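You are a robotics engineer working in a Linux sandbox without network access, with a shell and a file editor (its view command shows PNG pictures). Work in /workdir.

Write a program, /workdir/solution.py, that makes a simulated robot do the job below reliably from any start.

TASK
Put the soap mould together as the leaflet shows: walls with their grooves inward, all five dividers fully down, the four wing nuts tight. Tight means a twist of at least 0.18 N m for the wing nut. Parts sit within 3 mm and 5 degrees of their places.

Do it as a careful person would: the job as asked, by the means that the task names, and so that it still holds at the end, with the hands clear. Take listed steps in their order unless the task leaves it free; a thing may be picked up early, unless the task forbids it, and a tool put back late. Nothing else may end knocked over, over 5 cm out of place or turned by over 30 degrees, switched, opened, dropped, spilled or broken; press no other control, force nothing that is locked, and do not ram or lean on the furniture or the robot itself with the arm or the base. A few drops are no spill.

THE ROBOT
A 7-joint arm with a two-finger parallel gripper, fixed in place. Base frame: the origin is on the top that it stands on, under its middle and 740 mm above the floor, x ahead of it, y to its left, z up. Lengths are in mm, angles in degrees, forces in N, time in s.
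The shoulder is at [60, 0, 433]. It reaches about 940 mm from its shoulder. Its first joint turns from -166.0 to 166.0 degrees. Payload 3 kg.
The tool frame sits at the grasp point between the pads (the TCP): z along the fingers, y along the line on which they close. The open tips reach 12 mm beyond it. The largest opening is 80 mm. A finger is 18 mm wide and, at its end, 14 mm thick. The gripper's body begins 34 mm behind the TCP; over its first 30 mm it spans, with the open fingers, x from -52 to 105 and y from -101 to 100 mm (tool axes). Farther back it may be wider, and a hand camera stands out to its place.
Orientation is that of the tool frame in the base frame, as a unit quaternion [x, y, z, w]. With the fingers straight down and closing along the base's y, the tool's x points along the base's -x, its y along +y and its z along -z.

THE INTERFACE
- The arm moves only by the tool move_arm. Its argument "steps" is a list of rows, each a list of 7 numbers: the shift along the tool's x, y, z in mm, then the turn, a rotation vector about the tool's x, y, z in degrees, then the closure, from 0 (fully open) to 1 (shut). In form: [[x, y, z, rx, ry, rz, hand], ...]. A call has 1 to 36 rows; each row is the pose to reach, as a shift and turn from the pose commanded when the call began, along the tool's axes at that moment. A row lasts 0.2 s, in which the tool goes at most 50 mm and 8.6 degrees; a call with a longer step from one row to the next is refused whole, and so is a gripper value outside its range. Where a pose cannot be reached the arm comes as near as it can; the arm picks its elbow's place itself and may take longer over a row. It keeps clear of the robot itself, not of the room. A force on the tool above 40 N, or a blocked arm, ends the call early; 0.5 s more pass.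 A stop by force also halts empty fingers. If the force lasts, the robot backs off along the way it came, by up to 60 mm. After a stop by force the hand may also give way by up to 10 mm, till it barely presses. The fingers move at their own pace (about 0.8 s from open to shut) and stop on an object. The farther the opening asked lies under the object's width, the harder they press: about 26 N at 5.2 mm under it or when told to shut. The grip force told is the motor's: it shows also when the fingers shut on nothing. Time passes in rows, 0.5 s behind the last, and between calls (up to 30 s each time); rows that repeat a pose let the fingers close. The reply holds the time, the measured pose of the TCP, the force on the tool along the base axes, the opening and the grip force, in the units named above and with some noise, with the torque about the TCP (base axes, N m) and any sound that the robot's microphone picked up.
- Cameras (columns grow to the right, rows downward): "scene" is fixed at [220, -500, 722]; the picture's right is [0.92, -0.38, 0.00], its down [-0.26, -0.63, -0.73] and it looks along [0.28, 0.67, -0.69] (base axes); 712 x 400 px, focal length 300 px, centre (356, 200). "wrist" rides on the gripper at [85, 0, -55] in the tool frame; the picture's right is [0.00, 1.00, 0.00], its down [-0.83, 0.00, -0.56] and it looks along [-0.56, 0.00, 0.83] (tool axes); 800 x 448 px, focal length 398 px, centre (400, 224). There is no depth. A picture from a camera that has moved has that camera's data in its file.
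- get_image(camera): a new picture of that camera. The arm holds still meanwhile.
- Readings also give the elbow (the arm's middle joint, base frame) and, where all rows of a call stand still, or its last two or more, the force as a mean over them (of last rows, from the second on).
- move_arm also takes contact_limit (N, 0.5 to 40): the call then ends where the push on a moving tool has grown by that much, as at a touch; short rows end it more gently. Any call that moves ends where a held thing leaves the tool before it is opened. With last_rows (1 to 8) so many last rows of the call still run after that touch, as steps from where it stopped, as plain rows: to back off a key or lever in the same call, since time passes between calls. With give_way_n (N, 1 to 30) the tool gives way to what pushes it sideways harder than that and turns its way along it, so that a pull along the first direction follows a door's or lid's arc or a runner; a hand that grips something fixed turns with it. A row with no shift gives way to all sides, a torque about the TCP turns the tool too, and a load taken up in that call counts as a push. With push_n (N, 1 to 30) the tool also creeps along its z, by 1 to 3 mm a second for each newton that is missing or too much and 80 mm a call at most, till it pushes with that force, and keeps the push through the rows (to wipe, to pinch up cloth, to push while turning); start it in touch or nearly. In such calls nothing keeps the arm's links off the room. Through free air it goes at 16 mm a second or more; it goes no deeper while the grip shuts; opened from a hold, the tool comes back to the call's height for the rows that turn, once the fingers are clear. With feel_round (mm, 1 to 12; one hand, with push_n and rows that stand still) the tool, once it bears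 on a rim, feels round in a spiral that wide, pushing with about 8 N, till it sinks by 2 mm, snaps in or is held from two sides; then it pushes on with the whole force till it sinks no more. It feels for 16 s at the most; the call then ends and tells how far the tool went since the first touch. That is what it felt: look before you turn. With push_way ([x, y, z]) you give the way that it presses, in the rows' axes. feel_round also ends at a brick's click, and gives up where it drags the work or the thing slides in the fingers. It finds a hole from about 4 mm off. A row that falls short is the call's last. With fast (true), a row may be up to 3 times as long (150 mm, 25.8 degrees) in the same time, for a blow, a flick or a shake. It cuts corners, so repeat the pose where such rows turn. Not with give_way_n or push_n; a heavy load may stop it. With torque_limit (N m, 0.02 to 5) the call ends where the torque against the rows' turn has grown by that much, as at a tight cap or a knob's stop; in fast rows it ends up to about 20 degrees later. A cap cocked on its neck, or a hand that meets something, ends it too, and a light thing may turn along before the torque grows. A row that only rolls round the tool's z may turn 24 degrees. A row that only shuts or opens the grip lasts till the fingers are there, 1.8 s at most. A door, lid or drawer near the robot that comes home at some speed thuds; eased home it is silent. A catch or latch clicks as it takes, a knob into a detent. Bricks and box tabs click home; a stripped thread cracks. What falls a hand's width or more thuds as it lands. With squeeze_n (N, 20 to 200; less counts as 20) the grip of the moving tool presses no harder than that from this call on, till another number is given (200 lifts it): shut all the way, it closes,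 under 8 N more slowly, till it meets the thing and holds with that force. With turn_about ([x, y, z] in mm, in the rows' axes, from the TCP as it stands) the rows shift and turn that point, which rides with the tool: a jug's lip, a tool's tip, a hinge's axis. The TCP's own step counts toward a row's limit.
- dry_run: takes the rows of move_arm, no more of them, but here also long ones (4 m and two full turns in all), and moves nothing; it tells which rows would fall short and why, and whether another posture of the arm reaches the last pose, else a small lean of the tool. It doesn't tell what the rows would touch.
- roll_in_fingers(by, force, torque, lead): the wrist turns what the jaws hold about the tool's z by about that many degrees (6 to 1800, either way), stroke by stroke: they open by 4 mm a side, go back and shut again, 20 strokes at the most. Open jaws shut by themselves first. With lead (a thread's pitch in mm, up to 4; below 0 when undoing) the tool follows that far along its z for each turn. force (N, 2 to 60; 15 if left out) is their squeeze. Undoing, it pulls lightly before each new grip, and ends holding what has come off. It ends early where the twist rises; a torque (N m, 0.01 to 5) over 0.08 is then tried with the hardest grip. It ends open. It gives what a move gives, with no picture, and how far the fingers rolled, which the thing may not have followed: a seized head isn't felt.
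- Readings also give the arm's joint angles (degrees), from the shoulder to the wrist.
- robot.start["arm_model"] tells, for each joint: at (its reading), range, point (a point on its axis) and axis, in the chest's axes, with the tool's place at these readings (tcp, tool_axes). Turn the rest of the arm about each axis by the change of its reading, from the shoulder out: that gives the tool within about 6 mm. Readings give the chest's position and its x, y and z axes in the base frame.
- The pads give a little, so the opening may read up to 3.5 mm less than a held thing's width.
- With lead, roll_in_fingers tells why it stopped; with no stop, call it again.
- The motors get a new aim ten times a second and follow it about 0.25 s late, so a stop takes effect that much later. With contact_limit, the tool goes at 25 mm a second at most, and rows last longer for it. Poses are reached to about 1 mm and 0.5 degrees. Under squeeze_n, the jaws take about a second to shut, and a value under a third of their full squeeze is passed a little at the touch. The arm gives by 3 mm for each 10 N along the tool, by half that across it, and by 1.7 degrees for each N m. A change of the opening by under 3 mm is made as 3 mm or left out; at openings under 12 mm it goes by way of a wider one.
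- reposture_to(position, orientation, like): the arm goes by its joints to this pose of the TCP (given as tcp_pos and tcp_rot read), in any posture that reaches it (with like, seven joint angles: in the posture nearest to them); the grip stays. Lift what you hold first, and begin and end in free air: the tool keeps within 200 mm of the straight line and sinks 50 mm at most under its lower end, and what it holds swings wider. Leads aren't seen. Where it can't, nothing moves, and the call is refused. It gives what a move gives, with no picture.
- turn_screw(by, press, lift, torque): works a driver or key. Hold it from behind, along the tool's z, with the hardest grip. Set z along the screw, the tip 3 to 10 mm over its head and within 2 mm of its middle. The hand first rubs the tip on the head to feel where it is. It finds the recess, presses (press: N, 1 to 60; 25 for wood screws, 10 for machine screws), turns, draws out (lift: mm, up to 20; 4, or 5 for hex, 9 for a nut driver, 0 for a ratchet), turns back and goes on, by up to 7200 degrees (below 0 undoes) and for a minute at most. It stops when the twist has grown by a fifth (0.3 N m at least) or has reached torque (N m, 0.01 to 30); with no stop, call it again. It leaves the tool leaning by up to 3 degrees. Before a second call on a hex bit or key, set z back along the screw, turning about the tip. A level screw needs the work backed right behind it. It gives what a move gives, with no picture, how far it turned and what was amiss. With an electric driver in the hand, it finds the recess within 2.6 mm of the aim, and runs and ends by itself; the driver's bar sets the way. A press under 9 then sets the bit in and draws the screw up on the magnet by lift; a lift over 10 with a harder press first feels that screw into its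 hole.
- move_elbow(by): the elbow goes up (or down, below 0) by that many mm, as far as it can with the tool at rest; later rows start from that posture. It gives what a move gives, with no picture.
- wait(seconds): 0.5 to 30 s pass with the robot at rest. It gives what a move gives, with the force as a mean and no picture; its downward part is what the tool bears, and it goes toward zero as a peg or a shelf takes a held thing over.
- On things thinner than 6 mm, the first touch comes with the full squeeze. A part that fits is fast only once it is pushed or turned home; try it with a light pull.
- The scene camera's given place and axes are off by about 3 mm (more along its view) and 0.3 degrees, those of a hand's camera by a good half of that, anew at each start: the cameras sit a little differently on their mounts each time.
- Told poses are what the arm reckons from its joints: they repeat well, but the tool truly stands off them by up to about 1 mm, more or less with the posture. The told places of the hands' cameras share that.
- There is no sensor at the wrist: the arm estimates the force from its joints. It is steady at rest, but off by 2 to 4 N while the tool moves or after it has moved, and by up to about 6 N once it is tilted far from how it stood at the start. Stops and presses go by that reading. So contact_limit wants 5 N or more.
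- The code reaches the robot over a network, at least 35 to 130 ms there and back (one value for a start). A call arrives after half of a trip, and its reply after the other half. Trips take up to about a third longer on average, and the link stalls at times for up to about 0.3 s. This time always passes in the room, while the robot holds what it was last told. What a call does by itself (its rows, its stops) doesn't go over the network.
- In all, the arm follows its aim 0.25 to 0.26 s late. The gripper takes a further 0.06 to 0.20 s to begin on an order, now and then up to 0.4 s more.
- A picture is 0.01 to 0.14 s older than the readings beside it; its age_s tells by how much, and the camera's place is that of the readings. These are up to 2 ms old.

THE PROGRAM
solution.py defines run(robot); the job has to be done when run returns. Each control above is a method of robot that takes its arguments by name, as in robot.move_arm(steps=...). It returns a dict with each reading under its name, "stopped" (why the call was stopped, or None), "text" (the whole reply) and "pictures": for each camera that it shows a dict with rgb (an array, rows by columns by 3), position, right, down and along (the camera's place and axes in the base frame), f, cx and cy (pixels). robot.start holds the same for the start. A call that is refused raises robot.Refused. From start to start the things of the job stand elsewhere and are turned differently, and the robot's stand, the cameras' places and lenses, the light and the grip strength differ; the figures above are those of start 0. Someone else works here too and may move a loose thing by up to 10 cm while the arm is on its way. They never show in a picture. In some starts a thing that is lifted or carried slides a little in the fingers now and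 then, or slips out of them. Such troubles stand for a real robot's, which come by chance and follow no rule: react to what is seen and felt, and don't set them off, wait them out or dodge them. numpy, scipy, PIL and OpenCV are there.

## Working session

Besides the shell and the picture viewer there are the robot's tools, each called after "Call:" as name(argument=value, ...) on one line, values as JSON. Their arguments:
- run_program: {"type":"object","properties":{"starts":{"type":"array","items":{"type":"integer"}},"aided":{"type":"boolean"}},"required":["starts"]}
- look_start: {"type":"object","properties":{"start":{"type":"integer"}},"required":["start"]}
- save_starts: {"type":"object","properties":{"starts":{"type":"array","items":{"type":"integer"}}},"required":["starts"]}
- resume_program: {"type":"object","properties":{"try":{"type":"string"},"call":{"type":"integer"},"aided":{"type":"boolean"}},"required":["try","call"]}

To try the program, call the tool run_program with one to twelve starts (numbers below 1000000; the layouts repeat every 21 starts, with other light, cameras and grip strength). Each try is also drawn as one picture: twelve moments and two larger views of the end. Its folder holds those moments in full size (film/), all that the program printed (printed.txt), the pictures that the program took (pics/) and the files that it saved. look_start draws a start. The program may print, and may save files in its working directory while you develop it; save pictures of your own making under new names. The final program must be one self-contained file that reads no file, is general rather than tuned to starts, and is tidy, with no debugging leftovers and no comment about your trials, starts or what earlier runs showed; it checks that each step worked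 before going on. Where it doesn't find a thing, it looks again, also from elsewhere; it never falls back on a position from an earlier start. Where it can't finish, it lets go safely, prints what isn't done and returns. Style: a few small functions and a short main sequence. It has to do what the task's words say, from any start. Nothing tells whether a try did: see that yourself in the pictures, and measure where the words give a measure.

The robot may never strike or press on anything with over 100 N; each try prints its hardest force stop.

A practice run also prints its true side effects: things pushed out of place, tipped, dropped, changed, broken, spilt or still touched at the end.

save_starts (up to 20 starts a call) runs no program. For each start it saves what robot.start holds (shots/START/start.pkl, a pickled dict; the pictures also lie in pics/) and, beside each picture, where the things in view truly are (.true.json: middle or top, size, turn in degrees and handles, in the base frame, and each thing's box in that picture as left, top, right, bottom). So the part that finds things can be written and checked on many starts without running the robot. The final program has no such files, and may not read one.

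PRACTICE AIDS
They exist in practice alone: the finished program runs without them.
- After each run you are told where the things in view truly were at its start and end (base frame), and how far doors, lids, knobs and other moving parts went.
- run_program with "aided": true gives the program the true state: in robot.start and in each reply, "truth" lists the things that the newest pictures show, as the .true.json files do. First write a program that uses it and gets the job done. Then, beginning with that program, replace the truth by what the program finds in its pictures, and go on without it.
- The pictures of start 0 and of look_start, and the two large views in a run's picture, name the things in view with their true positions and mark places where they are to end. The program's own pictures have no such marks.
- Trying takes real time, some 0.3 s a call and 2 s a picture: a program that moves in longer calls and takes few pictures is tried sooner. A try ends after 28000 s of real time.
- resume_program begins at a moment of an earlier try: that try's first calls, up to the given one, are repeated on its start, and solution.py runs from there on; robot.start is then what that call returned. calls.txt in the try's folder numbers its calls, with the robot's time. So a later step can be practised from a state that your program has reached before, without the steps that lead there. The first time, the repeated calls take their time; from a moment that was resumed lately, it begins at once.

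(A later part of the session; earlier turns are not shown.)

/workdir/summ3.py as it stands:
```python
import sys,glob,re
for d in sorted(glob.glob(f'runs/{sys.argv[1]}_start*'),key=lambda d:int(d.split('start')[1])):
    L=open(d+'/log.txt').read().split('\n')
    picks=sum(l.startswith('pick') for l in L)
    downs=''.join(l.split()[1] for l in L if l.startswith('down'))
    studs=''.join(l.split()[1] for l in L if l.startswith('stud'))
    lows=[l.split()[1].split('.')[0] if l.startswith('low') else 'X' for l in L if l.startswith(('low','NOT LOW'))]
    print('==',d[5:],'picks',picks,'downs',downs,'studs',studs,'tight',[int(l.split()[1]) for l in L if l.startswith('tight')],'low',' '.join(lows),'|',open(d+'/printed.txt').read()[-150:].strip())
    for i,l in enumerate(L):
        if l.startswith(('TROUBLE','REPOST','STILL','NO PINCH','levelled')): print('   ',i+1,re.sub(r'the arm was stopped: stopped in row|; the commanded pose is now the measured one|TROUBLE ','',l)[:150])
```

Call:
run_program(starts=[62,63,64,65,66,67,68,69,70,71,72,73])

```text
start 62: the program ran to its end; ended at 1699 s after 856 calls; force stops 0; side effects: none; picture: runs/051_start62/film.png
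truly, at the start (base frame, mm): long wall middle [901.0, 172.0, 31.0], turned 71.0 degrees; end wall middle [295.0, 113.0, 31.0], turned 180.0 degrees; long wall middle [820.0, 175.0, 31.0], turned -90.0 degrees; end wall middle [295.0, 65.0, 31.0], turned 180.0 degrees; long divider middle [768.0, 175.0, 39.0], turned -90.0 degrees; long divider middle [723.0, 175.0, 39.0], turned -90.0 degrees; cross divider middle [295.0, 161.0, 39.0], turned 180.0 degrees; cross divider middle [295.0, 206.0, 39.0], turned -180.0 degrees; cross divider middle [295.0, 251.0, 39.0], turned -180.0 degrees; wing nut middle [414.0, 329.0, 14.0], turned 86.0 degrees; wing nut middle [332.0, 348.0, 14.0], turned -84.0 degrees; wing nut middle [754.0, 306.0, 13.0], turned 66.0 degrees; wing nut middle [656.0, 340.0, 13.0], turned -150.0 degrees; mould base middle [550.0, 145.0, 48.0], turned 180.0 degrees; soap mould board middle [550.0, 200.0, 10.0], turned -180.0 degrees; leaflet middle [499.0, -152.0, 133.0], turned 164.0 degrees
truly, at the end (base frame, mm): long wall middle [554.0, 217.0, 50.0], turned 179.0 degrees; end wall middle [651.0, 145.0, 51.0], turned 90.0 degrees; long wall middle [552.0, 73.0, 50.0], turned -1.0 degrees; end wall middle [454.0, 146.0, 51.0], turned -90.0 degrees; long divider middle [553.0, 167.0, 59.0], turned 179.0 degrees; long divider middle [553.0, 124.0, 59.0], turned 179.0 degrees; cross divider middle [553.0, 146.0, 59.0], turned -90.0 degrees; cross divider middle [601.0, 146.0, 59.0], turned -90.0 degrees; cross divider middle [505.0, 146.0, 59.0], turned -91.0 degrees; wing nut middle [439.0, 73.0, 81.0], turned 38.0 degrees; wing nut middle [663.0, 70.0, 81.0], turned 31.0 degrees; wing nut middle [665.0, 218.0, 81.0], turned -138.0 degrees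; wing nut middle [441.0, 221.0, 81.0], turned 44.0 degrees; mould base middle [552.0, 145.0, 48.0], turned 179.0 degrees; soap mould board middle [551.0, 201.0, 10.0], turned 180.0 degrees; leaflet middle [499.0, -152.0, 133.0], turned 164.0 degrees
The mould is together.

start 63: the program ran to its end; ended at 1761 s after 882 calls; force stops 0; side effects: none; picture: runs/051_start63/film.png
truly, at the start (base frame, mm): long wall middle [874.0, -16.0, 29.0], turned 123.0 degrees; end wall middle [245.0, -137.0, 31.0], turned -180.0 degrees; long wall middle [770.0, -75.0, 31.0], turned -90.0 degrees; end wall middle [245.0, -185.0, 31.0], turned -180.0 degrees; long divider middle [718.0, -75.0, 39.0], turned -90.0 degrees; long divider middle [673.0, -75.0, 39.0], turned -90.0 degrees; cross divider middle [245.0, -89.0, 39.0], turned 180.0 degrees; cross divider middle [245.0, -44.0, 39.0], turned -180.0 degrees; cross divider middle [245.0, 1.0, 39.0], turned -180.0 degrees; wing nut middle [402.0, 22.0, 14.0], turned 172.0 degrees; wing nut middle [365.0, 58.0, 13.0], turned -124.0 degrees; wing nut middle [595.0, 63.0, 13.0], turned -171.0 degrees; soap mould board middle [500.0, -50.0, 10.0], turned -180.0 degrees; mould base middle [500.0, -105.0, 48.0], turned -180.0 degrees
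truly, at the end (base frame, mm): long wall middle [504.0, -32.0, 50.0], turned 179.0 degrees; end wall middle [602.0, -106.0, 51.0], turned 89.0 degrees; long wall middle [501.0, -176.0, 50.0], turned -1.0 degrees; end wall middle [404.0, -103.0, 51.0], turned -91.0 degrees; long divider middle [503.0, -83.0, 59.0], turned 179.0 degrees; long divider middle [503.0, -126.0, 59.0], turned 179.0 degrees; cross divider middle [503.0, -104.0, 59.0], turned -91.0 degrees; cross divider middle [551.0, -105.0, 59.0], turned -91.0 degrees; cross divider middle [455.0, -104.0, 59.0], turned -91.0 degrees; wing nut middle [615.0, -32.0, 81.0], turned -171.0 degrees; wing nut middle [391.0, -29.0, 81.0], turned 18.0 degrees; wing nut middle [389.0, -177.0, 81.0], turned -6.0 degrees; wing nut middle [613.0, -180.0, 81.0], turned -170.0 degrees; mould base middle [502.0, -104.0, 48.0], turned 179.0 degrees; soap mould board middle [501.0, -50.0, 10.0], turned -180.0 degrees; leaflet middle [531.0, -426.0, 133.0], turned -175.0 degrees
The mould is together.

start 64: the program ran to its end; ended at 2165 s after 1038 calls; force stops 0; side effects: none; picture: runs/051_start64/film.png
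truly, at the start (base frame, mm): long wall middle [750.0, -429.0, 31.0], turned 36.0 degrees; end wall middle [324.0, -23.0, 31.0], turned 135.0 degrees; long wall middle [739.0, -350.0, 31.0], turned -135.0 degrees; end wall middle [290.0, -57.0, 31.0], turned 135.0 degrees; long divider middle [702.0, -313.0, 39.0], turned -135.0 degrees; long divider middle [670.0, -281.0, 39.0], turned -135.0 degrees; cross divider middle [358.0, 11.0, 39.0], turned 135.0 degrees; cross divider middle [390.0, 43.0, 39.0], turned 135.0 degrees; cross divider middle [421.0, 75.0, 39.0], turned 135.0 degrees; wing nut middle [787.0, -166.0, 14.0], turned -76.0 degrees; wing nut middle [806.0, -224.0, 14.0], turned 138.0 degrees; wing nut middle [749.0, -102.0, 12.0], turned 94.0 degrees; leaflet middle [295.0, -365.0, 133.0], turned 124.0 degrees
truly, at the end (base frame, mm): long wall middle [582.0, -130.0, 50.0], turned 134.0 degrees; end wall middle [598.0, -251.0, 51.0], turned 44.0 degrees; long wall middle [478.0, -229.0, 50.0], turned -46.0 degrees; end wall middle [463.0, -107.0, 51.0], turned -136.0 degrees; long divider middle [546.0, -165.0, 59.0], turned 133.0 degrees; long divider middle [515.0, -194.0, 59.0], turned 133.0 degrees; cross divider middle [531.0, -179.0, 59.0], turned 44.0 degrees; cross divider middle [564.0, -214.0, 59.0], turned 44.0 degrees; cross divider middle [497.0, -144.0, 59.0], turned 44.0 degrees; wing nut middle [506.0, -47.0, 81.0], turned -160.0 degrees; wing nut middle [661.0, -209.0, 81.0], turned 180.0 degrees; wing nut middle [399.0, -149.0, 81.0], turned 4.0 degrees; wing nut middle [553.0, -311.0, 81.0], turned 175.0 degrees; mould base middle [530.0, -179.0, 48.0], turned 134.0 degrees; soap mould board middle [567.0, -142.0, 10.0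], turned 135.0 degrees; leaflet middle [295.0, -365.0, 133.0], turned 124.0 degrees
The mould is together.

start 65: the program ran to its end; ended at 2623 s after 1213 calls; force stops 0; side effects: none; picture: runs/051_start65/film.png
truly, at the start (base frame, mm): long wall middle [900.0, 5.0, 13.0], turned 79.0 degrees; end wall middle [245.0, -137.0, 31.0], turned 180.0 degrees; long wall middle [776.0, -34.0, 31.0], turned -83.0 degrees; end wall middle [245.0, -185.0, 31.0], turned 180.0 degrees; long divider middle [718.0, -75.0, 39.0], turned -90.0 degrees; long divider middle [673.0, -75.0, 39.0], turned -90.0 degrees; cross divider middle [245.0, -89.0, 39.0], turned 180.0 degrees; cross divider middle [245.0, -44.0, 39.0], turned 180.0 degrees; cross divider middle [245.0, 1.0, 39.0], turned 180.0 degrees; wing nut middle [510.0, 75.0, 14.0], turned 83.0 degrees; wing nut middle [707.0, 71.0, 13.0], turned -121.0 degrees; wing nut middle [640.0, 77.0, 13.0], turned 102.0 degrees; wing nut middle [439.0, 34.0, 13.0], turned -115.0 degrees; mould base middle [500.0, -105.0, 48.0], turned 180.0 degrees; soap mould board middle [500.0, -50.0, 10.0], turned 180.0 degrees; leaflet middle [503.0, -412.0, 133.0], turned -178.0 degrees
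truly, at the end (base frame, mm): long wall middle [502.0, -32.0, 50.0], turned -180.0 degrees; end wall middle [601.0, -104.0, 51.0], turned 90.0 degrees; long wall middle [503.0, -177.0, 50.0], turned 0.0 degrees; end wall middle [404.0, -105.0, 51.0], turned -90.0 degrees; long divider middle [502.0, -83.0, 59.0], turned -180.0 degrees; long divider middle [503.0, -126.0, 59.0], turned -179.0 degrees; cross divider middle [503.0, -105.0, 59.0], turned -90.0 degrees; cross divider middle [551.0, -104.0, 59.0], turned -90.0 degrees; cross divider middle [454.0, -105.0, 59.0], turned -90.0 degrees; wing nut middle [614.0, -179.0, 81.0], turned -1.0 degrees; wing nut middle [390.0, -30.0, 81.0], turned -168.0 degrees; wing nut middle [614.0, -31.0, 81.0], turned 8.0 degrees; wing nut middle [390.0, -178.0, 81.0], turned -17.0 degrees; mould base middle [502.0, -105.0, 48.0], turned 180.0 degrees; soap mould board middle [501.0, -50.0, 10.0], turned -180.0 degrees; leaflet middle [503.0, -412.0, 133.0], turned -178.0 degrees
The mould is together.

start 66: the program ran to its end; ended at 2071 s after 973 calls; force stops 0; side effects: none; picture: runs/051_start66/film.png
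truly, at the start (base frame, mm): long wall middle [789.0, -449.0, 29.0], turned 83.0 degrees; end wall middle [289.0, -58.0, 31.0], turned 135.0 degrees; long wall middle [636.0, -442.0, 31.0], turned -135.0 degrees; end wall middle [255.0, -92.0, 31.0], turned 135.0 degrees; long divider middle [667.0, -348.0, 39.0], turned -135.0 degrees; long divider middle [635.0, -317.0, 39.0], turned -135.0 degrees; cross divider middle [322.0, -24.0, 39.0], turned 135.0 degrees; cross divider middle [354.0, 8.0, 39.0], turned 135.0 degrees; cross divider middle [386.0, 40.0, 39.0], turned 135.0 degrees; wing nut middle [702.0, -210.0, 14.0], turned 179.0 degrees; wing nut middle [504.0, -70.0, 13.0], turned -42.0 degrees; wing nut middle [769.0, -282.0, 13.0], turned -119.0 degrees; leaflet middle [277.0, -438.0, 133.0], turned 126.0 degrees; mould base middle [492.0, -215.0, 48.0], turned 135.0 degrees; soap mould board middle [530.0, -177.0, 10.0], turned 135.0 degrees
truly, at the end (base frame, mm): long wall middle [546.0, -168.0, 51.0], turned 134.0 degrees; long wall middle [443.0, -269.0, 50.0], turned -46.0 degrees; end wall middle [426.0, -148.0, 51.0], turned -136.0 degrees; long divider middle [480.0, -234.0, 59.0], turned 134.0 degrees; cross divider middle [461.0, -184.0, 59.0], turned 44.0 degrees; soap mould board middle [531.0, -177.0, 10.0], turned 135.0 degrees; mould base middle [494.0, -218.0, 48.0], turned 134.0 degrees
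Not done: 1 of the wing nuts (a wing nut is not where it was).

start 67: the program ran to its end; ended at 1831 s after 825 calls; force stops 1, the hardest at 40 N; side effects: mould nut2 on the floor; picture: runs/051_start67/film.png
truly, at the start (base frame, mm): long wall middle [699.0, 568.0, 31.0], turned -23.0 degrees; end wall middle [341.0, 76.0, 31.0], turned -135.0 degrees; long wall middle [668.0, 491.0, 31.0], turned -45.0 degrees; end wall middle [375.0, 42.0, 31.0], turned -135.0 degrees; long divider middle [632.0, 455.0, 39.0], turned -45.0 degrees; long divider middle [600.0, 423.0, 39.0], turned -45.0 degrees; cross divider middle [307.0, 110.0, 39.0], turned -135.0 degrees; cross divider middle [275.0, 142.0, 39.0], turned -135.0 degrees; cross divider middle [243.0, 174.0, 39.0], turned -135.0 degrees; wing nut middle [518.0, 552.0, 14.0], turned 110.0 degrees; wing nut middle [424.0, 451.0, 14.0], turned -58.0 degrees; wing nut middle [332.0, 300.0, 13.0], turned 60.0 degrees; wing nut middle [373.0, 421.0, 13.0], turned 17.0 degrees; soap mould board middle [460.0, 318.0, 10.0], turned -135.0 degrees; mould base middle [499.0, 279.0, 48.0], turned -135.0 degrees; leaflet middle [671.0, 46.0, 133.0], turned -150.0 degrees
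truly, at the end (base frame, mm): long wall middle [449.0, 335.0, 51.0], turned -135.0 degrees; end wall middle [570.0, 353.0, 51.0], turned 135.0 degrees; long wall middle [551.0, 232.0, 51.0], turned 45.0 degrees; end wall middle [429.0, 214.0, 51.0], turned -45.0 degrees; long divider middle [485.0, 299.0, 59.0], turned -135.0 degrees; long divider middle [515.0, 269.0, 59.0], turned -135.0 degrees; cross divider middle [256.0, 102.0, 23.0], turned -137.0 degrees; cross divider middle [258.0, 168.0, 22.0], turned -151.0 degrees; cross divider middle [500.0, 284.0, 59.0], turned -45.0 degrees; mould base middle [500.0, 283.0, 48.0], turned -135.0 degrees; soap mould board middle [460.0, 318.0, 10.0], turned -135.0 degrees; leaflet middle [671.0, 46.0, 133.0], turned -150.0 degrees
ENOUGH

start 68: the program ran to its end; ended at 1847 s after 914 calls; force stops 0; side effects: none; picture: runs/051_start68/film.png
truly, at the start (base frame, mm): long wall middle [909.0, -79.0, 31.0], turned 71.0 degrees; end wall middle [295.0, -87.0, 31.0], turned 180.0 degrees; long wall middle [820.0, -25.0, 31.0], turned -90.0 degrees; end wall middle [295.0, -135.0, 31.0], turned 180.0 degrees; long divider middle [768.0, -25.0, 39.0], turned -90.0 degrees; long divider middle [723.0, -25.0, 39.0], turned -90.0 degrees; cross divider middle [295.0, -39.0, 39.0], turned 180.0 degrees; cross divider middle [295.0, 6.0, 39.0], turned -180.0 degrees; cross divider middle [295.0, 51.0, 39.0], turned -180.0 degrees; wing nut middle [714.0, 139.0, 14.0], turned 131.0 degrees; wing nut middle [652.0, 108.0, 14.0], turned 75.0 degrees; wing nut middle [555.0, 110.0, 13.0], turned 92.0 degrees; wing nut middle [419.0, 103.0, 13.0], turned -52.0 degrees; leaflet middle [590.0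, -373.0, 133.0], turned 172.0 degrees; mould base middle [550.0, -55.0, 48.0], turned 180.0 degrees
truly, at the end (base frame, mm): long wall middle [548.0, 19.0, 50.0], turned 178.0 degrees; end wall middle [644.0, -56.0, 51.0], turned 88.0 degrees; long wall middle [543.0, -125.0, 50.0], turned -2.0 degrees; end wall middle [447.0, -50.0, 51.0], turned -92.0 degrees; long divider middle [547.0, -32.0, 59.0], turned 178.0 degrees; long divider middle [546.0, -74.0, 59.0], turned 178.0 degrees; cross divider middle [546.0, -53.0, 59.0], turned -92.0 degrees; cross divider middle [594.0, -55.0, 59.0], turned -92.0 degrees; cross divider middle [498.0, -52.0, 59.0], turned -92.0 degrees; wing nut middle [660.0, 18.0, 81.0], turned 19.0 degrees; wing nut middle [654.0, -130.0, 81.0], turned -1.0 degrees; wing nut middle [430.0, -122.0, 81.0], turned 10.0 degrees; wing nut middle [436.0, 26.0, 81.0], turned 19.0 degrees; mould base middle [545.0, -52.0, 48.0], turned 178.0 degrees; soap mould board middle [551.0, 0.0, 10.0], turned 180.0 degrees; leaflet middle [590.0, -373.0, 133.0], turned 172.0 degrees
The mould is together.

start 69: the program ran to its end; ended at 1755 s after 858 calls; force stops 0; side effects: none; picture: runs/051_start69/film.png
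truly, at the start (base frame, mm): long wall middle [909.0, -41.0, 31.0], turned -73.0 degrees; end wall middle [295.0, -87.0, 31.0], turned 180.0 degrees; long wall middle [820.0, -25.0, 31.0], turned -90.0 degrees; end wall middle [295.0, -135.0, 31.0], turned 180.0 degrees; long divider middle [768.0, -25.0, 39.0], turned -90.0 degrees; long divider middle [723.0, -25.0, 39.0], turned -90.0 degrees; cross divider middle [295.0, -39.0, 39.0], turned 180.0 degrees; cross divider middle [295.0, 6.0, 39.0], turned -180.0 degrees; cross divider middle [295.0, 51.0, 39.0], turned -180.0 degrees; wing nut middle [518.0, 176.0, 6.0], turned 178.0 degrees; wing nut middle [651.0, 134.0, 14.0], turned -56.0 degrees; wing nut middle [428.0, 126.0, 13.0], turned -48.0 degrees; wing nut middle [528.0, 66.0, 13.0], turned 36.0 degrees; leaflet middle [591.0, -343.0, 133.0], turned 165.0 degrees; mould base middle [550.0, -55.0, 48.0], turned 180.0 degrees; soap mould board middle [550.0, 0.0, 10.0], turned -180.0 degrees
truly, at the end (base frame, mm): long wall middle [553.0, 17.0, 50.0], turned 179.0 degrees; end wall middle [652.0, -56.0, 51.0], turned 89.0 degrees; long wall middle [552.0, -127.0, 50.0], turned -1.0 degrees; end wall middle [454.0, -54.0, 51.0], turned -90.0 degrees; long divider middle [553.0, -34.0, 59.0], turned 180.0 degrees; long divider middle [552.0, -77.0, 59.0], turned 180.0 degrees; cross divider middle [601.0, -55.0, 59.0], turned 89.0 degrees; cross divider middle [553.0, -55.0, 59.0], turned -91.0 degrees; cross divider middle [505.0, -55.0, 59.0], turned -91.0 degrees; wing nut middle [440.0, 20.0, 81.0], turned -159.0 degrees; wing nut middle [664.0, 17.0, 81.0], turned -166.0 degrees; wing nut middle [439.0, -128.0, 81.0], turned 6.0 degrees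; wing nut middle [663.0, -131.0, 81.0], turned 9.0 degrees; mould base middle [551.0, -55.0, 48.0], turned 179.0 degrees; leaflet middle [591.0, -343.0, 133.0], turned 165.0 degrees; soap mould board middle [551.0, 0.0, 10.0], turned -180.0 degrees
The mould is together.

start 70: the program ran to its end; ended at 2088 s after 994 calls; force stops 0; side effects: none; picture: runs/051_start70/film.png
truly, at the start (base frame, mm): long wall middle [875.0, 225.0, 31.0], turned -90.0 degrees; end wall middle [295.0, 163.0, 31.0], turned -180.0 degrees; long wall middle [820.0, 225.0, 31.0], turned -90.0 degrees; end wall middle [295.0, 115.0, 31.0], turned -180.0 degrees; long divider middle [768.0, 225.0, 39.0], turned -90.0 degrees; long divider middle [723.0, 225.0, 39.0], turned -90.0 degrees; cross divider middle [295.0, 211.0, 39.0], turned 180.0 degrees; cross divider middle [295.0, 256.0, 39.0], turned -180.0 degrees; cross divider middle [295.0, 301.0, 39.0], turned -180.0 degrees; wing nut middle [483.0, 388.0, 14.0], turned 18.0 degrees; wing nut middle [566.0, 339.0, 14.0], turned 104.0 degrees; wing nut middle [582.0, 407.0, 12.0], turned -115.0 degrees; wing nut middle [549.0, 398.0, 13.0], turned 80.0 degrees; leaflet middle [499.0, -92.0, 133.0], turned -178.0 degrees; mould base middle [550.0, 195.0, 48.0], turned 180.0 degrees; soap mould board middle [550.0, 250.0, 10.0], turned -180.0 degrees
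truly, at the end (base frame, mm): long wall middle [557.0, 270.0, 50.0], turned 179.0 degrees; end wall middle [655.0, 198.0, 51.0], turned 89.0 degrees; long wall middle [556.0, 126.0, 50.0], turned -1.0 degrees; end wall middle [458.0, 200.0, 51.0], turned -90.0 degrees; long divider middle [557.0, 221.0, 59.0], turned 180.0 degrees; long divider middle [556.0, 177.0, 59.0], turned 179.0 degrees; cross divider middle [557.0, 199.0, 59.0], turned -91.0 degrees; cross divider middle [605.0, 198.0, 59.0], turned -91.0 degrees; cross divider middle [509.0, 200.0, 59.0], turned -91.0 degrees; wing nut middle [443.0, 126.0, 81.0], turned -136.0 degrees; wing nut middle [667.0, 124.0, 81.0], turned 30.0 degrees; wing nut middle [668.0, 272.0, 81.0], turned 36.0 degrees; wing nut middle [444.0, 274.0, 81.0], turned 56.0 degrees; mould base middle [556.0, 199.0, 48.0], turned 179.0 degrees; soap mould board middle [551.0, 251.0, 10.0], turned -180.0 degrees; leaflet middle [499.0, -92.0, 133.0], turned -178.0 degrees
The mould is together.

start 71: the program ran to its end; ended at 1682 s after 796 calls; force stops 0; side effects: none; picture: runs/051_start71/film.png
truly, at the start (base frame, mm): long wall middle [853.0, 245.0, 31.0], turned 104.0 degrees; end wall middle [245.0, 163.0, 31.0], turned 180.0 degrees; long wall middle [770.0, 225.0, 31.0], turned -90.0 degrees; end wall middle [245.0, 115.0, 31.0], turned 180.0 degrees; long divider middle [718.0, 225.0, 39.0], turned -90.0 degrees; long divider middle [673.0, 225.0, 39.0], turned -90.0 degrees; cross divider middle [245.0, 211.0, 39.0], turned 180.0 degrees; cross divider middle [245.0, 256.0, 39.0], turned -180.0 degrees; cross divider middle [245.0, 301.0, 39.0], turned -180.0 degrees; wing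 nut middle [397.0, 369.0, 14.0], turned -162.0 degrees; wing nut middle [600.0, 319.0, 14.0], turned 161.0 degrees; wing nut middle [386.0, 323.0, 13.0], turned 32.0 degrees; wing nut middle [517.0, 391.0, 13.0], turned -177.0 degrees; soap mould board middle [500.0, 250.0, 10.0], turned -180.0 degrees; mould base middle [500.0, 195.0, 48.0], turned 180.0 degrees
truly, at the end (base frame, mm): long wall middle [507.0, 268.0, 50.0], turned 179.0 degrees; end wall middle [605.0, 195.0, 51.0], turned 89.0 degrees; long wall middle [504.0, 124.0, 50.0], turned -1.0 degrees; end wall middle [408.0, 198.0, 51.0], turned -91.0 degrees; long divider middle [507.0, 218.0, 59.0], turned 179.0 degrees; long divider middle [506.0, 175.0, 59.0], turned 179.0 degrees; cross divider middle [506.0, 196.0, 59.0], turned -91.0 degrees; cross divider middle [554.0, 195.0, 59.0], turned -91.0 degrees; cross divider middle [458.0, 198.0, 59.0], turned -91.0 degrees; wing nut middle [395.0, 273.0, 81.0], turned 67.0 degrees; wing nut middle [619.0, 268.0, 81.0], turned 51.0 degrees; wing nut middle [615.0, 120.0, 81.0], turned -154.0 degrees; wing nut middle [391.0, 125.0, 81.0], turned 43.0 degrees; mould base middle [505.0, 196.0, 48.0], turned 179.0 degrees; soap mould board middle [501.0, 251.0, 10.0], turned -180.0 degrees; leaflet middle [507.0, -79.0, 133.0], turned 170.0 degrees
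The mould is together.

start 72: the program ran to its end; ended at 1659 s after 796 calls; force stops 0; side effects: none; picture: runs/051_start72/film.png
truly, at the start (base frame, mm): long wall middle [825.0, 318.0, 31.0], turned 98.0 degrees; end wall middle [245.0, 163.0, 31.0], turned 180.0 degrees; long wall middle [770.0, 225.0, 31.0], turned -90.0 degrees; end wall middle [245.0, 115.0, 31.0], turned 180.0 degrees; long divider middle [718.0, 225.0, 39.0], turned -90.0 degrees; long divider middle [673.0, 225.0, 39.0], turned -90.0 degrees; cross divider middle [245.0, 211.0, 39.0], turned 180.0 degrees; cross divider middle [245.0, 256.0, 39.0], turned -180.0 degrees; cross divider middle [245.0, 301.0, 39.0], turned -180.0 degrees; wing nut middle [484.0, 418.0, 7.0], turned 10.0 degrees; wing nut middle [360.0, 403.0, 14.0], turned 46.0 degrees; wing nut middle [619.0, 344.0, 13.0], turned 108.0 degrees; wing nut middle [471.0, 331.0, 13.0], turned -115.0 degrees; leaflet middle [440.0, -87.0, 133.0], turned -179.0 degrees; mould base middle [500.0, 195.0, 48.0], turned 180.0 degrees; soap mould board middle [500.0, 250.0, 10.0], turned -180.0 degrees
truly, at the end (base frame, mm): long wall middle [504.0, 271.0, 50.0], turned 178.0 degrees; end wall middle [601.0, 197.0, 51.0], turned 89.0 degrees; long wall middle [501.0, 127.0, 50.0], turned -2.0 degrees; end wall middle [403.0, 202.0, 51.0], turned -91.0 degrees; long divider middle [503.0, 221.0, 59.0], turned 179.0 degrees; long divider middle [502.0, 178.0, 59.0], turned 179.0 degrees; cross divider middle [503.0, 200.0, 59.0], turned -91.0 degrees; cross divider middle [550.0, 199.0, 59.0], turned -91.0 degrees; cross divider middle [454.0, 201.0, 59.0], turned -91.0 degrees; wing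 nut middle [612.0, 122.0, 81.0], turned -142.0 degrees; wing nut middle [388.0, 128.0, 81.0], turned 48.0 degrees; wing nut middle [392.0, 276.0, 81.0], turned 65.0 degrees; wing nut middle [616.0, 270.0, 81.0], turned -133.0 degrees; mould base middle [502.0, 199.0, 48.0], turned 178.0 degrees; soap mould board middle [501.0, 251.0, 10.0], turned -180.0 degrees; leaflet middle [440.0, -87.0, 133.0], turned -179.0 degrees
The mould is together.

start 73: the program ran to its end; ended at 1681 s after 814 calls; force stops 0; side effects: none; picture: runs/051_start73/film.png
truly, at the start (base frame, mm): long wall middle [850.0, 244.0, 31.0], turned -84.0 degrees; end wall middle [245.0, 163.0, 31.0], turned 180.0 degrees; long wall middle [770.0, 225.0, 31.0], turned -90.0 degrees; end wall middle [245.0, 115.0, 31.0], turned 180.0 degrees; long divider middle [718.0, 225.0, 39.0], turned -90.0 degrees; long divider middle [673.0, 225.0, 39.0], turned -90.0 degrees; cross divider middle [245.0, 211.0, 39.0], turned 180.0 degrees; cross divider middle [245.0, 256.0, 39.0], turned -180.0 degrees; cross divider middle [245.0, 301.0, 39.0], turned -180.0 degrees; wing nut middle [463.0, 400.0, 14.0], turned 2.0 degrees; wing nut middle [485.0, 312.0, 14.0], turned 11.0 degrees; wing nut middle [627.0, 380.0, 13.0], turned -46.0 degrees; wing nut middle [563.0, 402.0, 13.0], turned -166.0 degrees; mould base middle [500.0, 195.0, 48.0], turned 180.0 degrees; soap mould board middle [500.0, 250.0, 10.0], turned -180.0 degrees
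truly, at the end (base frame, mm): long wall middle [505.0, 272.0, 50.0], turned 178.0 degrees; end wall middle [601.0, 197.0, 51.0], turned 88.0 degrees; long wall middle [499.0, 128.0, 50.0], turned -2.0 degrees; end wall middle [404.0, 203.0, 51.0], turned -92.0 degrees; long divider middle [503.0, 222.0, 59.0], turned 178.0 degrees; long divider middle [502.0, 179.0, 59.0], turned 178.0 degrees; cross divider middle [503.0, 200.0, 59.0], turned -92.0 degrees; cross divider middle [550.0, 199.0, 59.0], turned -92.0 degrees; cross divider middle [454.0, 202.0, 59.0], turned -92.0 degrees; wing nut middle [392.0, 278.0, 81.0], turned 50.0 degrees; wing nut middle [611.0, 122.0, 81.0], turned -163.0 degrees; wing nut middle [616.0, 270.0, 81.0], turned -149.0 degrees; wing nut middle [387.0, 130.0, 81.0], turned -150.0 degrees; mould base middle [501.0, 200.0, 48.0], turned 178.0 degrees; soap mould board middle [501.0, 251.0, 10.0], turned -180.0 degrees; leaflet middle [479.0, -141.0, 133.0], turned 173.0 degrees
The mould is together.
```

```bash
cd /workdir; python summ3.py 051
```

```text
== 051_start62 picks 7 downs 000000000 studs 001001 tight [11, 11, 12, 11] low 56 [ 58 [ 58 [-0 88 [-0 70 [ 58 [-0 72 103 88 40 [-0 58 | The mould is together.
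    206 fasten a part is not where it was 1373.00 [249.7 318.4  68.1] 42.40
== 051_start63 picks 7 downs 000000000 studs 012000 tight [11, 11, 11, 11] low [ 73 [-0 71 [-0 73 [ 58 [-0 118 [-0 103 X 70 [-0 103 | The mould is together.
    23 stand_nuts a pose is out of reach 99.20 [293.9 107.7  34.6] 14.00
    24 STILL HELD
    208 fasten the fingers missed a part 1228.00 [580.9  77.8  23.5] 0.00
== 051_start64 picks 11 downs 001230000000 studs 0000 tight [11, 11, 11, 11] low 77 [ 58 [-0 57 58 58 [-0 56 [ 58 [ 88 [-0 58 [ 73 57 [ 70 [ 74 118 58 | The mould is together.
    41 stand_nuts  15: the held thing left the tool 235.60 [ 747.1 -134.1   57.7] 0.00
    64 stand_nuts  6: the held thing left the tool 337.20 [715.3 -87.3  58.9] 0.00
    177 place  6: the held thing left the tool 940.00 [ 670.  -280.9  116.5] 0.00
    254 fasten a part is not where it was 1404.30 [521.5  62.1  68.4] 45.10
== 051_start65 picks 8 downs 000000000 studs 01200012345678 tight [11, 11, 11, 11] low 86 [-0 58 [ 58 [-0 43 [-0 58 [-0 88 [ 58 [ [-0 [-0 [-0 [-0 73 X 72 [ 118 | The mould is together.
    85 place  8: the held thing left the tool 554.50 [775.3 -34.5 154.1] 0.00
    120 place the fingers missed a part 725.40 [742.4  49.3  47.9] 0.00
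    154 place the fingers missed a part 887.60 [744.5  47.3  47.8] 0.00
    364 fasten the fingers missed a part 2059.40 [527.4  49.2  22.5] 0.00
== 051_start66 picks 8 downs 000000000 studs 0012340 tight [11, 11, 11] low 32 [-0 58 [ 73 73 [-0 86 [ 58 [-0 103 70 [ 73 103 88 | Not done: 1 of the wing nuts (a wing nut is not where it was).
    41 stand_nuts  17: the held thing left the tool 234.20 [432.9  91.1  74.3] 0.00
    90 stand_nuts  5: the held thing left the tool 526.20 [511.7 -70.4 103.7] 0.00
    107 NO PINCH
    202 fasten the fingers missed a part 936.30 [ 732.8 -203.6   23. ] 0.00
    266 fasten a wing nut is not where it was 1660.40 [ 561.6 -405.   138.9] 42.30
    271 fasten a wing nut is not where it was 1742.50 [ 603.4 -405.7  140.5] 80.00
    276 fasten a wing nut is not where it was 1822.00 [286.9 -22.  147. ] 80.00
    281 fasten a wing nut is not where it was 1901.70 [ 603.5 -405.   139.8] 80.00
    286 fasten a wing nut is not where it was 1987.00 [ 542.8 -369.2  140.2] 80.00
    291 fasten a wing nut is not where it was 2065.80 [397.5  71.9 144.4] 80.00
== 051_start67 picks 9 downs 000000010 studs  tight [] low 88 [ 85 [ 58 [ 73 73 [-0 88 [ | ENOUGH
    31 stand_nuts  4: the held thing left the tool 184.40 [518.2 553.1  41.6] 0.00
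    71 stand_nuts  1: the held thing left the tool 402.40 [424.2 449.3  72.8] 0.00
    103 stand_nuts  7: the held thing left the tool 576.10 [343.7 333.   87.9] 0.00
    124 stand_nuts the fingers missed a part 679.10 [327.6 348.5  26. ] 0.00
    145 stand_nuts the fingers missed a part 774.60 [286.2 426.9  16. ] 0.00
    162 stand_nuts a wing nut is not where it was 850.20 [ 74.9 553.6 138.1] 80.00
    198 place the arm was stop 1000.20 [499.1 378.7 134.6] 18.00
    199 STILL HELD
    250 place  7: the held thing left the tool 1198.00 [599.9 422.5 155.1] 0.00
    282 levelled [-0.13 -0.14 -1.03  0.1  -0.66  0.06] [-0.4, -2.1, 2.2]
    290 place  6: the held thing left the tool 1366.40 [335.4 137.3 141.6] 0.00
    337 place there is no free spot for the cross divider 1654.70 [273.7 145.9 166.6] 3.00
    338 STILL HELD
    365 place there is no free spot for the cross divider 1816.10 [233.8  66.4 130.4] 43.00
    366 STILL HELD
== 051_start68 picks 8 downs 000000000 studs 00100123456 tight [11, 11, 11, 0, 11] low 73 [-0 70 [-0 58 [-0 115 [-0 73 [ 70 [-0 73 [-0 103 103 88 58 | The mould is together.
    22 stand_nuts the fingers missed a part 103.80 [715.5 139.6  23.3] 0.00
    227 fasten the mould is not where it was 1506.20 [ 661.2 -126.2  117. ] 42.70
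== 051_start69 picks 6 downs 0000000000 studs 00123456789010 tight [11, 11, 11, 11] low 65 [-0 58 [ 116 [ 58 [-0 70 [-0 58 [ 102 117 58 | The mould is together.
    142 levelled [  5.36  -0.73 -15.18   0.04  -0.09  -0.1 ] [0.7, -1.5, -2.2]
    145 place a part is not to be seen in the fingers 722.80 [549.5 -55.6 174.5] 3.00
    146 STILL HELD
== 051_start70 picks 8 downs 000000000 studs 00120012 tight [11, 0, 11, 11, 11] low 47 [-0 58 73 [-0 103 [ 70 [-0 58 43 [ 58 [ 73 73 102 43 | The mould is together.
    32 stand_nuts  20: the held thing left the tool 145.80 [621.2 379.4  59. ] 0.00
    81 stand_nuts  13: the held thing left the tool 449.40 [625.4 367.6  59.1] 0.00
    167 place  5: the held thing left the tool 874.80 [712.  231.9 170.5] 0.00
    229 fasten the mould is not where it was 1279.10 [665.3 272.9 116.7] 42.50
    242 fasten a part is not where it was 1398.80 [374.3 370.7  68.6] 42.50
== 051_start71 picks 6 downs 000000000 studs 010100 tight [11, 11, 11, 11] low 73 [-0 58 [-0 86 [0 58 [-0 56 [-0 88 [ 73 103 118 88 | The mould is together.
== 051_start72 picks 7 downs 000000000 studs 00100 tight [11, 11, 11, 11] low 47 58 [-0 58 [-0 86 [-0 73 [-0 72 [ 58 [ 74 103 118 58 | The mould is together.
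    24 stand_nuts  20: the held thing left the tool 105.20 [524.8 362.8  47.3] 0.00
== 051_start73 picks 7 downs 000000000 studs 0000 tight [11, 11, 11, 11] low 73 [-0 103 [-0 86 [-0 58 [-0 87 [-0 58 58 [ 74 103 118 58 | The mould is together.
    67 stand_nuts  13: the held thing left the tool 427.20 [498.5 365.7  59. ] 0.00
```

```bash
cd /workdir; sed -n '42,300p' src/g_nuts.py
```

```text
def other_pinches(nut):
    """Tool poses that take a nut across its boss or, in a tight place, in any other way."""
    yaws = sorted(range(0, 360, 15), key=lambda yaw: abs(wrap(2 * yaw)))
    for aside, lean, yaw in itertools.product((0, 5, -5), (0, 15, -15, 28, -28), yaws):
        rotation = turn(z=heading(nut.pose) + yaw) @ DOWN @ turn(y=lean)
        yield pinching(carry(nut.pose, (0, 0, 6)) + aside * rotation[:3, 0], ground_under(nut), rotation)


def nut_places(bench, nut, yaws):
    """Free places on the board, turned from outward by the yaws; those near the nut and far from the edge first."""
    spots = [bench.board @ shift(x, y) for y in (135, 150, 165, 180) for x in range(-300, 301, 25)]
    spots = [spot for spot in spots
             if all(other.shape.depth(carry(inv(other.pose), spot[None, :3, 3]))[0] > 42
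                    for other in bench.things + bench.racks)]
    costs = [norm(spot[:2, 3] - nut.middle[:2]) / 100 + abs((inv(bench.board) @ spot)[1, 3] - 145) / 25 for spot in spots]
    places = [(cost + extra, spot @ turn(z=90 + yaw)) for cost, spot in zip(costs, spots) for yaw, extra in yaws]
    return [place for _, place in sorted(places, key=lambda pair: pair[0])]


def standing_place(bench, nut):
    """A pose for the held nut from which it drops onto its foot, on a spot where it can be taken again; or None."""
    grip, side = bench.held.grip, np.sign(nut.pose[2, 1])
    places = nut_places(bench, nut, [(yaw, abs(abs(yaw) - 90) / 30) for yaw in range(-150, 181, 30)])
    places = [place for place in places if tilt(nut.pose) > 12 or norm(place[:2, 3] - nut.middle[:2]) > 40]
    for angle in range(0, 41, 4):
        rest = resting(NUT, turn(x=side * angle), 1.5)
        tool = rest @ grip
        if min(tool[2, 3] - tip_depth(tool), carry(tool, HAND.corners)[:, 2].min() - 1) > 1:
            for place in places:
                nuts = (Thing(NUT, shift(*bench.board[:2, 1] * -3) @ place @ turn(z=yaw)) for yaw in (0, -15, 15))
                if can_go(bench, place @ tool, 46) and all(upright_pinch(bench, nut) is not None for nut in nuts):
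                    return place @ rest
    return None


def lying_place(bench, nut, by_tips):
    """A pose for the held nut on a free spot, where the hand can lean well over it next time."""
    grip, places = bench.held.grip, nut_places(bench, nut, [(yaw, abs(yaw) / 30) for yaw in range(-150, 181, 30)])
    rotation = turn(z=-np.degrees(np.arctan2(nut.pose[1, 2], nut.pose[0, 2]))) @ shift(*-nut.pose[:3, 3]) @ nut.pose
    flat = resting(NUT, turn(z=90) @ turn(x=99), 0)
    for choosy, angle in itertools.product((True, False), (tilt(nut.pose) - 99, 20, 0) if by_tips else (0,)):
        rest = resting(NUT, turn(y=-angle) @ rotation, 1.5)
        rest = shift(z=max(1.5 + tip_depth(rest @ grip) - (rest @ grip)[2, 3], 0)) @ rest
        for place in places:
            if can_go(bench, place @ rest @ grip, 46):
                if not choosy or any(can_go(bench, tool, 52) for tool in tip_pinches(Thing(NUT, place @ flat), 25)):
                    return place @ rest
    raise Trouble("no free spot for a wing nut")


def carry_low(bench, goal, via=()):
    """Carries the held nut to goal, by way of the points via and no higher than the things on the way need."""
    arm = bench.arm
    turns = [arm.aim] + arm.arc(goal)[0]
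    corners = np.array([arm.aim[:2, 3], *via, goal[:2, 3]])
    marks = np.cumsum([0, *norm(np.diff(corners, axis=0), axis=1) + 1])
    shares, poses = np.linspace(0, 1, len(turns) + int(marks[-1] / 30) + 1), []
    for share in shares:
        index, rest = divmod(share * (len(turns) - 1), 1)
        poses.append(between(turns[int(index)], turns[min(int(index) + 1, len(turns) - 1)], rest))
        poses[-1][:3, 3] = *(np.interp(share * marks[-1], marks, values) for values in corners.T), 0
    for height in np.arange(min(arm.aim[2, 3], goal[2, 3]), CRUISE, 15):
        way = [shift(z=height) @ pose for pose in poses]
        if all(bench.room(pose, arm.opening, margin=12) > 10 for pose in way) and arm.reaches(*way):
            log("low", height, len(way), round(marks[-1]))
            arm.go(way[0])
            arm.go(*way[1:])
            return arm.go(goal, contact_limit=10)
    log("NOT LOW")
    arm.travel(goal)


def see_nut(bench):
    """Measures how a nut sits that is held by its wing tips; returns the picture and the nut in it."""
    arm, held = bench.arm, bench.held
    view = arm.look()
    guesses = [Thing(NUT, view.tool @ inv(held.grip) @ shift(*WING_TIPS) @ turn(x=angle) @ shift(*-WING_TIPS))
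               for angle in (0, 15, -15, 35, -35)]
    nut, score = ranked(guesses, [view], (2, 3, 3, 15, 5, 5), reaches=(10, 8, 6, 4, 3, 2, 2))[0]
    log("held nut", score, as_row(held.grip @ inv(view.tool) @ nut.pose), view=view, things=[nut])
    if score < 0.4 or arm.opening < WING_SPAN - 4:
        raise Trouble("a wing nut has slipped in the fingers")
    held.grip = inv(nut.pose) @ view.tool
    return view, nut


def some_pinch(bench, nut):
    tools = itertools.chain(tip_pinches(nut), other_pinches(nut))
    return next((tool for tool in tools if can_go(bench, tool, 44, nut)), None)


def turn_up(bench, nut, tool):
    """Takes a nut and sets it down on a free spot, standing if the hand can lean far enough."""
    log("pick", tilt(tool @ DOWN), least_tilt(inv(nut.pose) @ tool))
    pinch(bench, nut, tool, 44, True)
    pose = standing_place(bench, nut)
    pose = lying_place(bench, nut, bench.arm.opening > WING_SPAN - 4) if pose is None else pose
    log("set down", tilt(pose), tilt(pose @ bench.held.grip @ DOWN), carry(inv(bench.board), pose[:3, 3]))
    carry_low(bench, shift(z=20) @ pose @ bench.held.grip)
    return set_down(bench, pose)


def stand_nut(bench, nut):
    """Turns the nut until it stands where it can be taken from above; returns it so, or None if it is out of reach."""
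    for _ in range(7):
        look_at_nut(bench, nut)
        if upright_pinch(bench, nut) is not None:
            return nut
        tool = some_pinch(bench, nut)
        if tool is None:
            log("NO PINCH")
            return None
        nut = turn_up(bench, nut, tool)
    raise Trouble("a wing nut does not stand up")


def stand_nuts(bench):
    """Stands the nuts up while the walls are not yet in the hand's way."""
    for nut in sorted(bench.nuts, key=lambda nut: -carry(inv(bench.board), nut.middle)[1]):
        if upright_pinch(bench, nut) is None:
            stand_nut(bench, nut)


# ---------------------------------------------------------------- screwing

STROKE_END = 30.0
GRIP_HEIGHT = 15.5
NUDGES = box((0, -2.5, 2.5), (0, -2.5, 2.5), (0, -1.5))  # how screwing may have shifted and turned the mould


class Spindle:
    """Poses of the tool on a stud's axis, by the angle that the arm's last joint has turned."""

    def __init__(self, bench, stud):
        self.arm, self.place = bench.arm, carry(bench.base.pose, (*stud, WALL_HEIGHT + GRIP_HEIGHT))
        self.side, self.angle = bearing(self.place), STROKE_END - 180

    def pose(self, angle):
        return shift(*self.place) @ turn(z=self.side - angle) @ DOWN

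    def spin(self, angle, step, **options):
        """Turns the tool to that angle at the height where it is."""
        angles = np.linspace(self.angle, angle, int(abs(angle - self.angle) / step) + 2)[1:]
        rise = shift(z=self.arm.aim[2, 3] - self.place[2])
        stopped = self.arm.follow([rise @ self.pose(between) for between in angles], **options)
        middle = (self.angle + angle) / 2
        self.angle = middle + as_row(inv(self.pose(middle)) @ self.arm.pose)[5]
        return stopped


def start_nut(bench, stud):
    """Sets the held nut over the stud and starts it on the thread."""
    arm, held = bench.arm, bench.held
    spindle = Spindle(bench, stud)
    yaw = heading(spindle.pose(spindle.angle) @ inv(held.grip)) - heading(bench.base.pose)
    seat = shift(*stud) @ turn(z=yaw)
    beside = bench.base.pose @ shift(0.45 * stud[0], 0, STUD_HEIGHT + 8) @ seat @ held.grip
    corner = carry(bench.base.pose, (1.45 * stud[0], carry(inv(bench.base.pose), arm.pose[:3, 3])[1], 0))
    if arm.reaches(beside):
        carry_low(bench, beside, [corner[:2]])
    for attempt in range(10):
        hover(bench, seat, STUD_HEIGHT + 8, see_nut)
        top = bench.base.pose @ shift(z=STUD_HEIGHT) @ spiral(attempt) @ seat @ held.grip
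        arm.settle(shift(z=3) @ top, tolerance=0.3)
        stopped = arm.line(shift(z=-9) @ top, step=2, contact_limit=6)
        log("stud", attempt, stopped, as_row(inv(top) @ arm.pose), arm.reply["ft_force"])
        if arm.pose[2, 3] < top[2, 3] - 3.5:
            break
    else:
        raise Trouble("a wing nut does not go on its stud")
    nut = arm.pose @ inv(held.grip)
    arm.follow([nut @ turn(z=-angle) @ held.grip for angle in range(8, 161, 8)], push_n=4)
    log("started", (inv(top) @ arm.pose)[:3, 3], arm.reply["ft_force"], arm.opening)
    bench.held = None
    bench.seated.append((NUT, inv(bench.base.pose) @ arm.pose @ inv(held.grip)))
    arm.jaws(44)
    arm.go(shift(z=30) @ arm.aim)


def nut_on(bench, stud):
    """Looks at the nut on a stud; returns its pose on the base."""
    arm, spindle = bench.arm, Spindle(bench, stud)
    others = [(shape, pose) for shape, pose in bench.seated if shape is not NUT or norm(pose[:2, 3] - stud) > 10]
    for side, angle in enumerate((0, -90, -150)):
        if side or norm(arm.pose[:2, 3] - spindle.place[:2]) > 10:
            arm.travel(shift(z=40) @ spindle.pose(angle))
        view, old = arm.look(), bench.base.pose
        poses = [old @ shift(*stud) @ shift(x, y) @ turn(z=yaw) @ inv(shift(*stud)) for x, y, yaw in NUDGES]
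        if bench.refit_mould([view]) < 0.52 and bench.refit_mould([view], poses=poses) < 0.36:
            bench.base.pose = old
            raise Trouble("the mould is not where it was")
        guesses = [Thing(NUT, bench.base.pose @ shift(*stud, WALL_HEIGHT + height) @ turn(z=yaw))
                   for height in (0, 3.5, 7) for yaw in range(0, 180, 15)]
        mould = [bench.base] + [Thing(shape, bench.base.pose @ pose) for shape, pose in others]
        nut, score = ranked(guesses, [view], (0.5, 0.5, 3, 1, 1, 15), mould, (8, 6, 4, 3, 2, 2))[0]
        log("nut on", score, as_row(inv(bench.base.pose @ shift(*stud, WALL_HEIGHT)) @ nut.pose), view=view, things=mould + [nut])
        if score > 0.36:
            bench.seated = others + [(NUT, inv(bench.base.pose) @ nut.pose)]
            return bench.seated[-1][1]
    bench.seated = others
    raise Trouble("a wing nut is not on its stud")


def feels_tight(spindle):
    """Turns on in small steps, until the twist is clearly high or clearly low."""
    twists = []
    while spindle.angle < STROKE_END + 70:
        spindle.spin(spindle.angle + 4, 5)
        twists.append(spindle.arm.reply["torque"][2])
        if len(twists) > 1 and (np.mean(twists[-2:]) < 0.17 or np.mean(twists[-2:]) > 0.6):
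            break
        if len(twists) > 3 and np.mean(twists[-4:]) > 0.42:
            break
    log("twists", np.array(twists), spindle.arm.opening)
    return len(twists) > 1 and np.mean(twists[-2:]) > 0.33


def tighten(bench, stud):
    """Screws the nut down by half turns, with the fingers across its boss and between its wings."""
    arm, nut = bench.arm, nut_on(bench, stud)
    spindle = Spindle(bench, stud)
    phase = (spindle.side - heading(bench.base.pose @ nut) - STROKE_END) % 180 + STROKE_END - 180
    arm.travel(shift(z=30) @ spindle.pose(phase), 0)
    arm.go(spindle.pose(phase), contact_limit=8)
    spindle.angle = phase
    for _ in range(24):
        arm.jaws(0)
        if not 9 < arm.opening < 16:
            raise Trouble("the fingers missed a wing nut on its stud")
        tight = False
        while not tight and spindle.angle < STROKE_END - 2:
            tight = spindle.spin(STROKE_END, 10, torque_limit=0.35) and feels_tight(spindle)
        arm.jaws(42)
        if tight:
            log("tight", _)
            return arm.go(shift(z=30) @ arm.aim)
        arm.checked(spindle.spin(spindle.angle - 180, 22))
    raise Trouble("a wing nut does not get tight")


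def fasten(bench, stud):
    """Puts a wing nut on the stud and tightens it."""
    if not any(shape is NUT and norm(pose[:2, 3] - stud) < 10 for shape, pose in bench.seated):
        place = carry(bench.base.pose, (*stud, 0))
        nuts = sorted(bench.nuts, key=lambda nut: norm(nut.middle - place) + tilt(nut.pose) * 5)
        nut = next(filter(None, (stand_nut(bench, nut) for nut in nuts)), None)
        if nut is None:
            raise Trouble("a wing nut is missing or out of reach")
        pinch(bench, nut, upright_pinch(bench, nut), 44, False)
        start_nut(bench, stud)
    tighten(bench, stud)
    if nut_on(bench, stud)[2, 3] > WALL_HEIGHT + 2:
        raise Trouble("a wing nut is not down on the wall")
```

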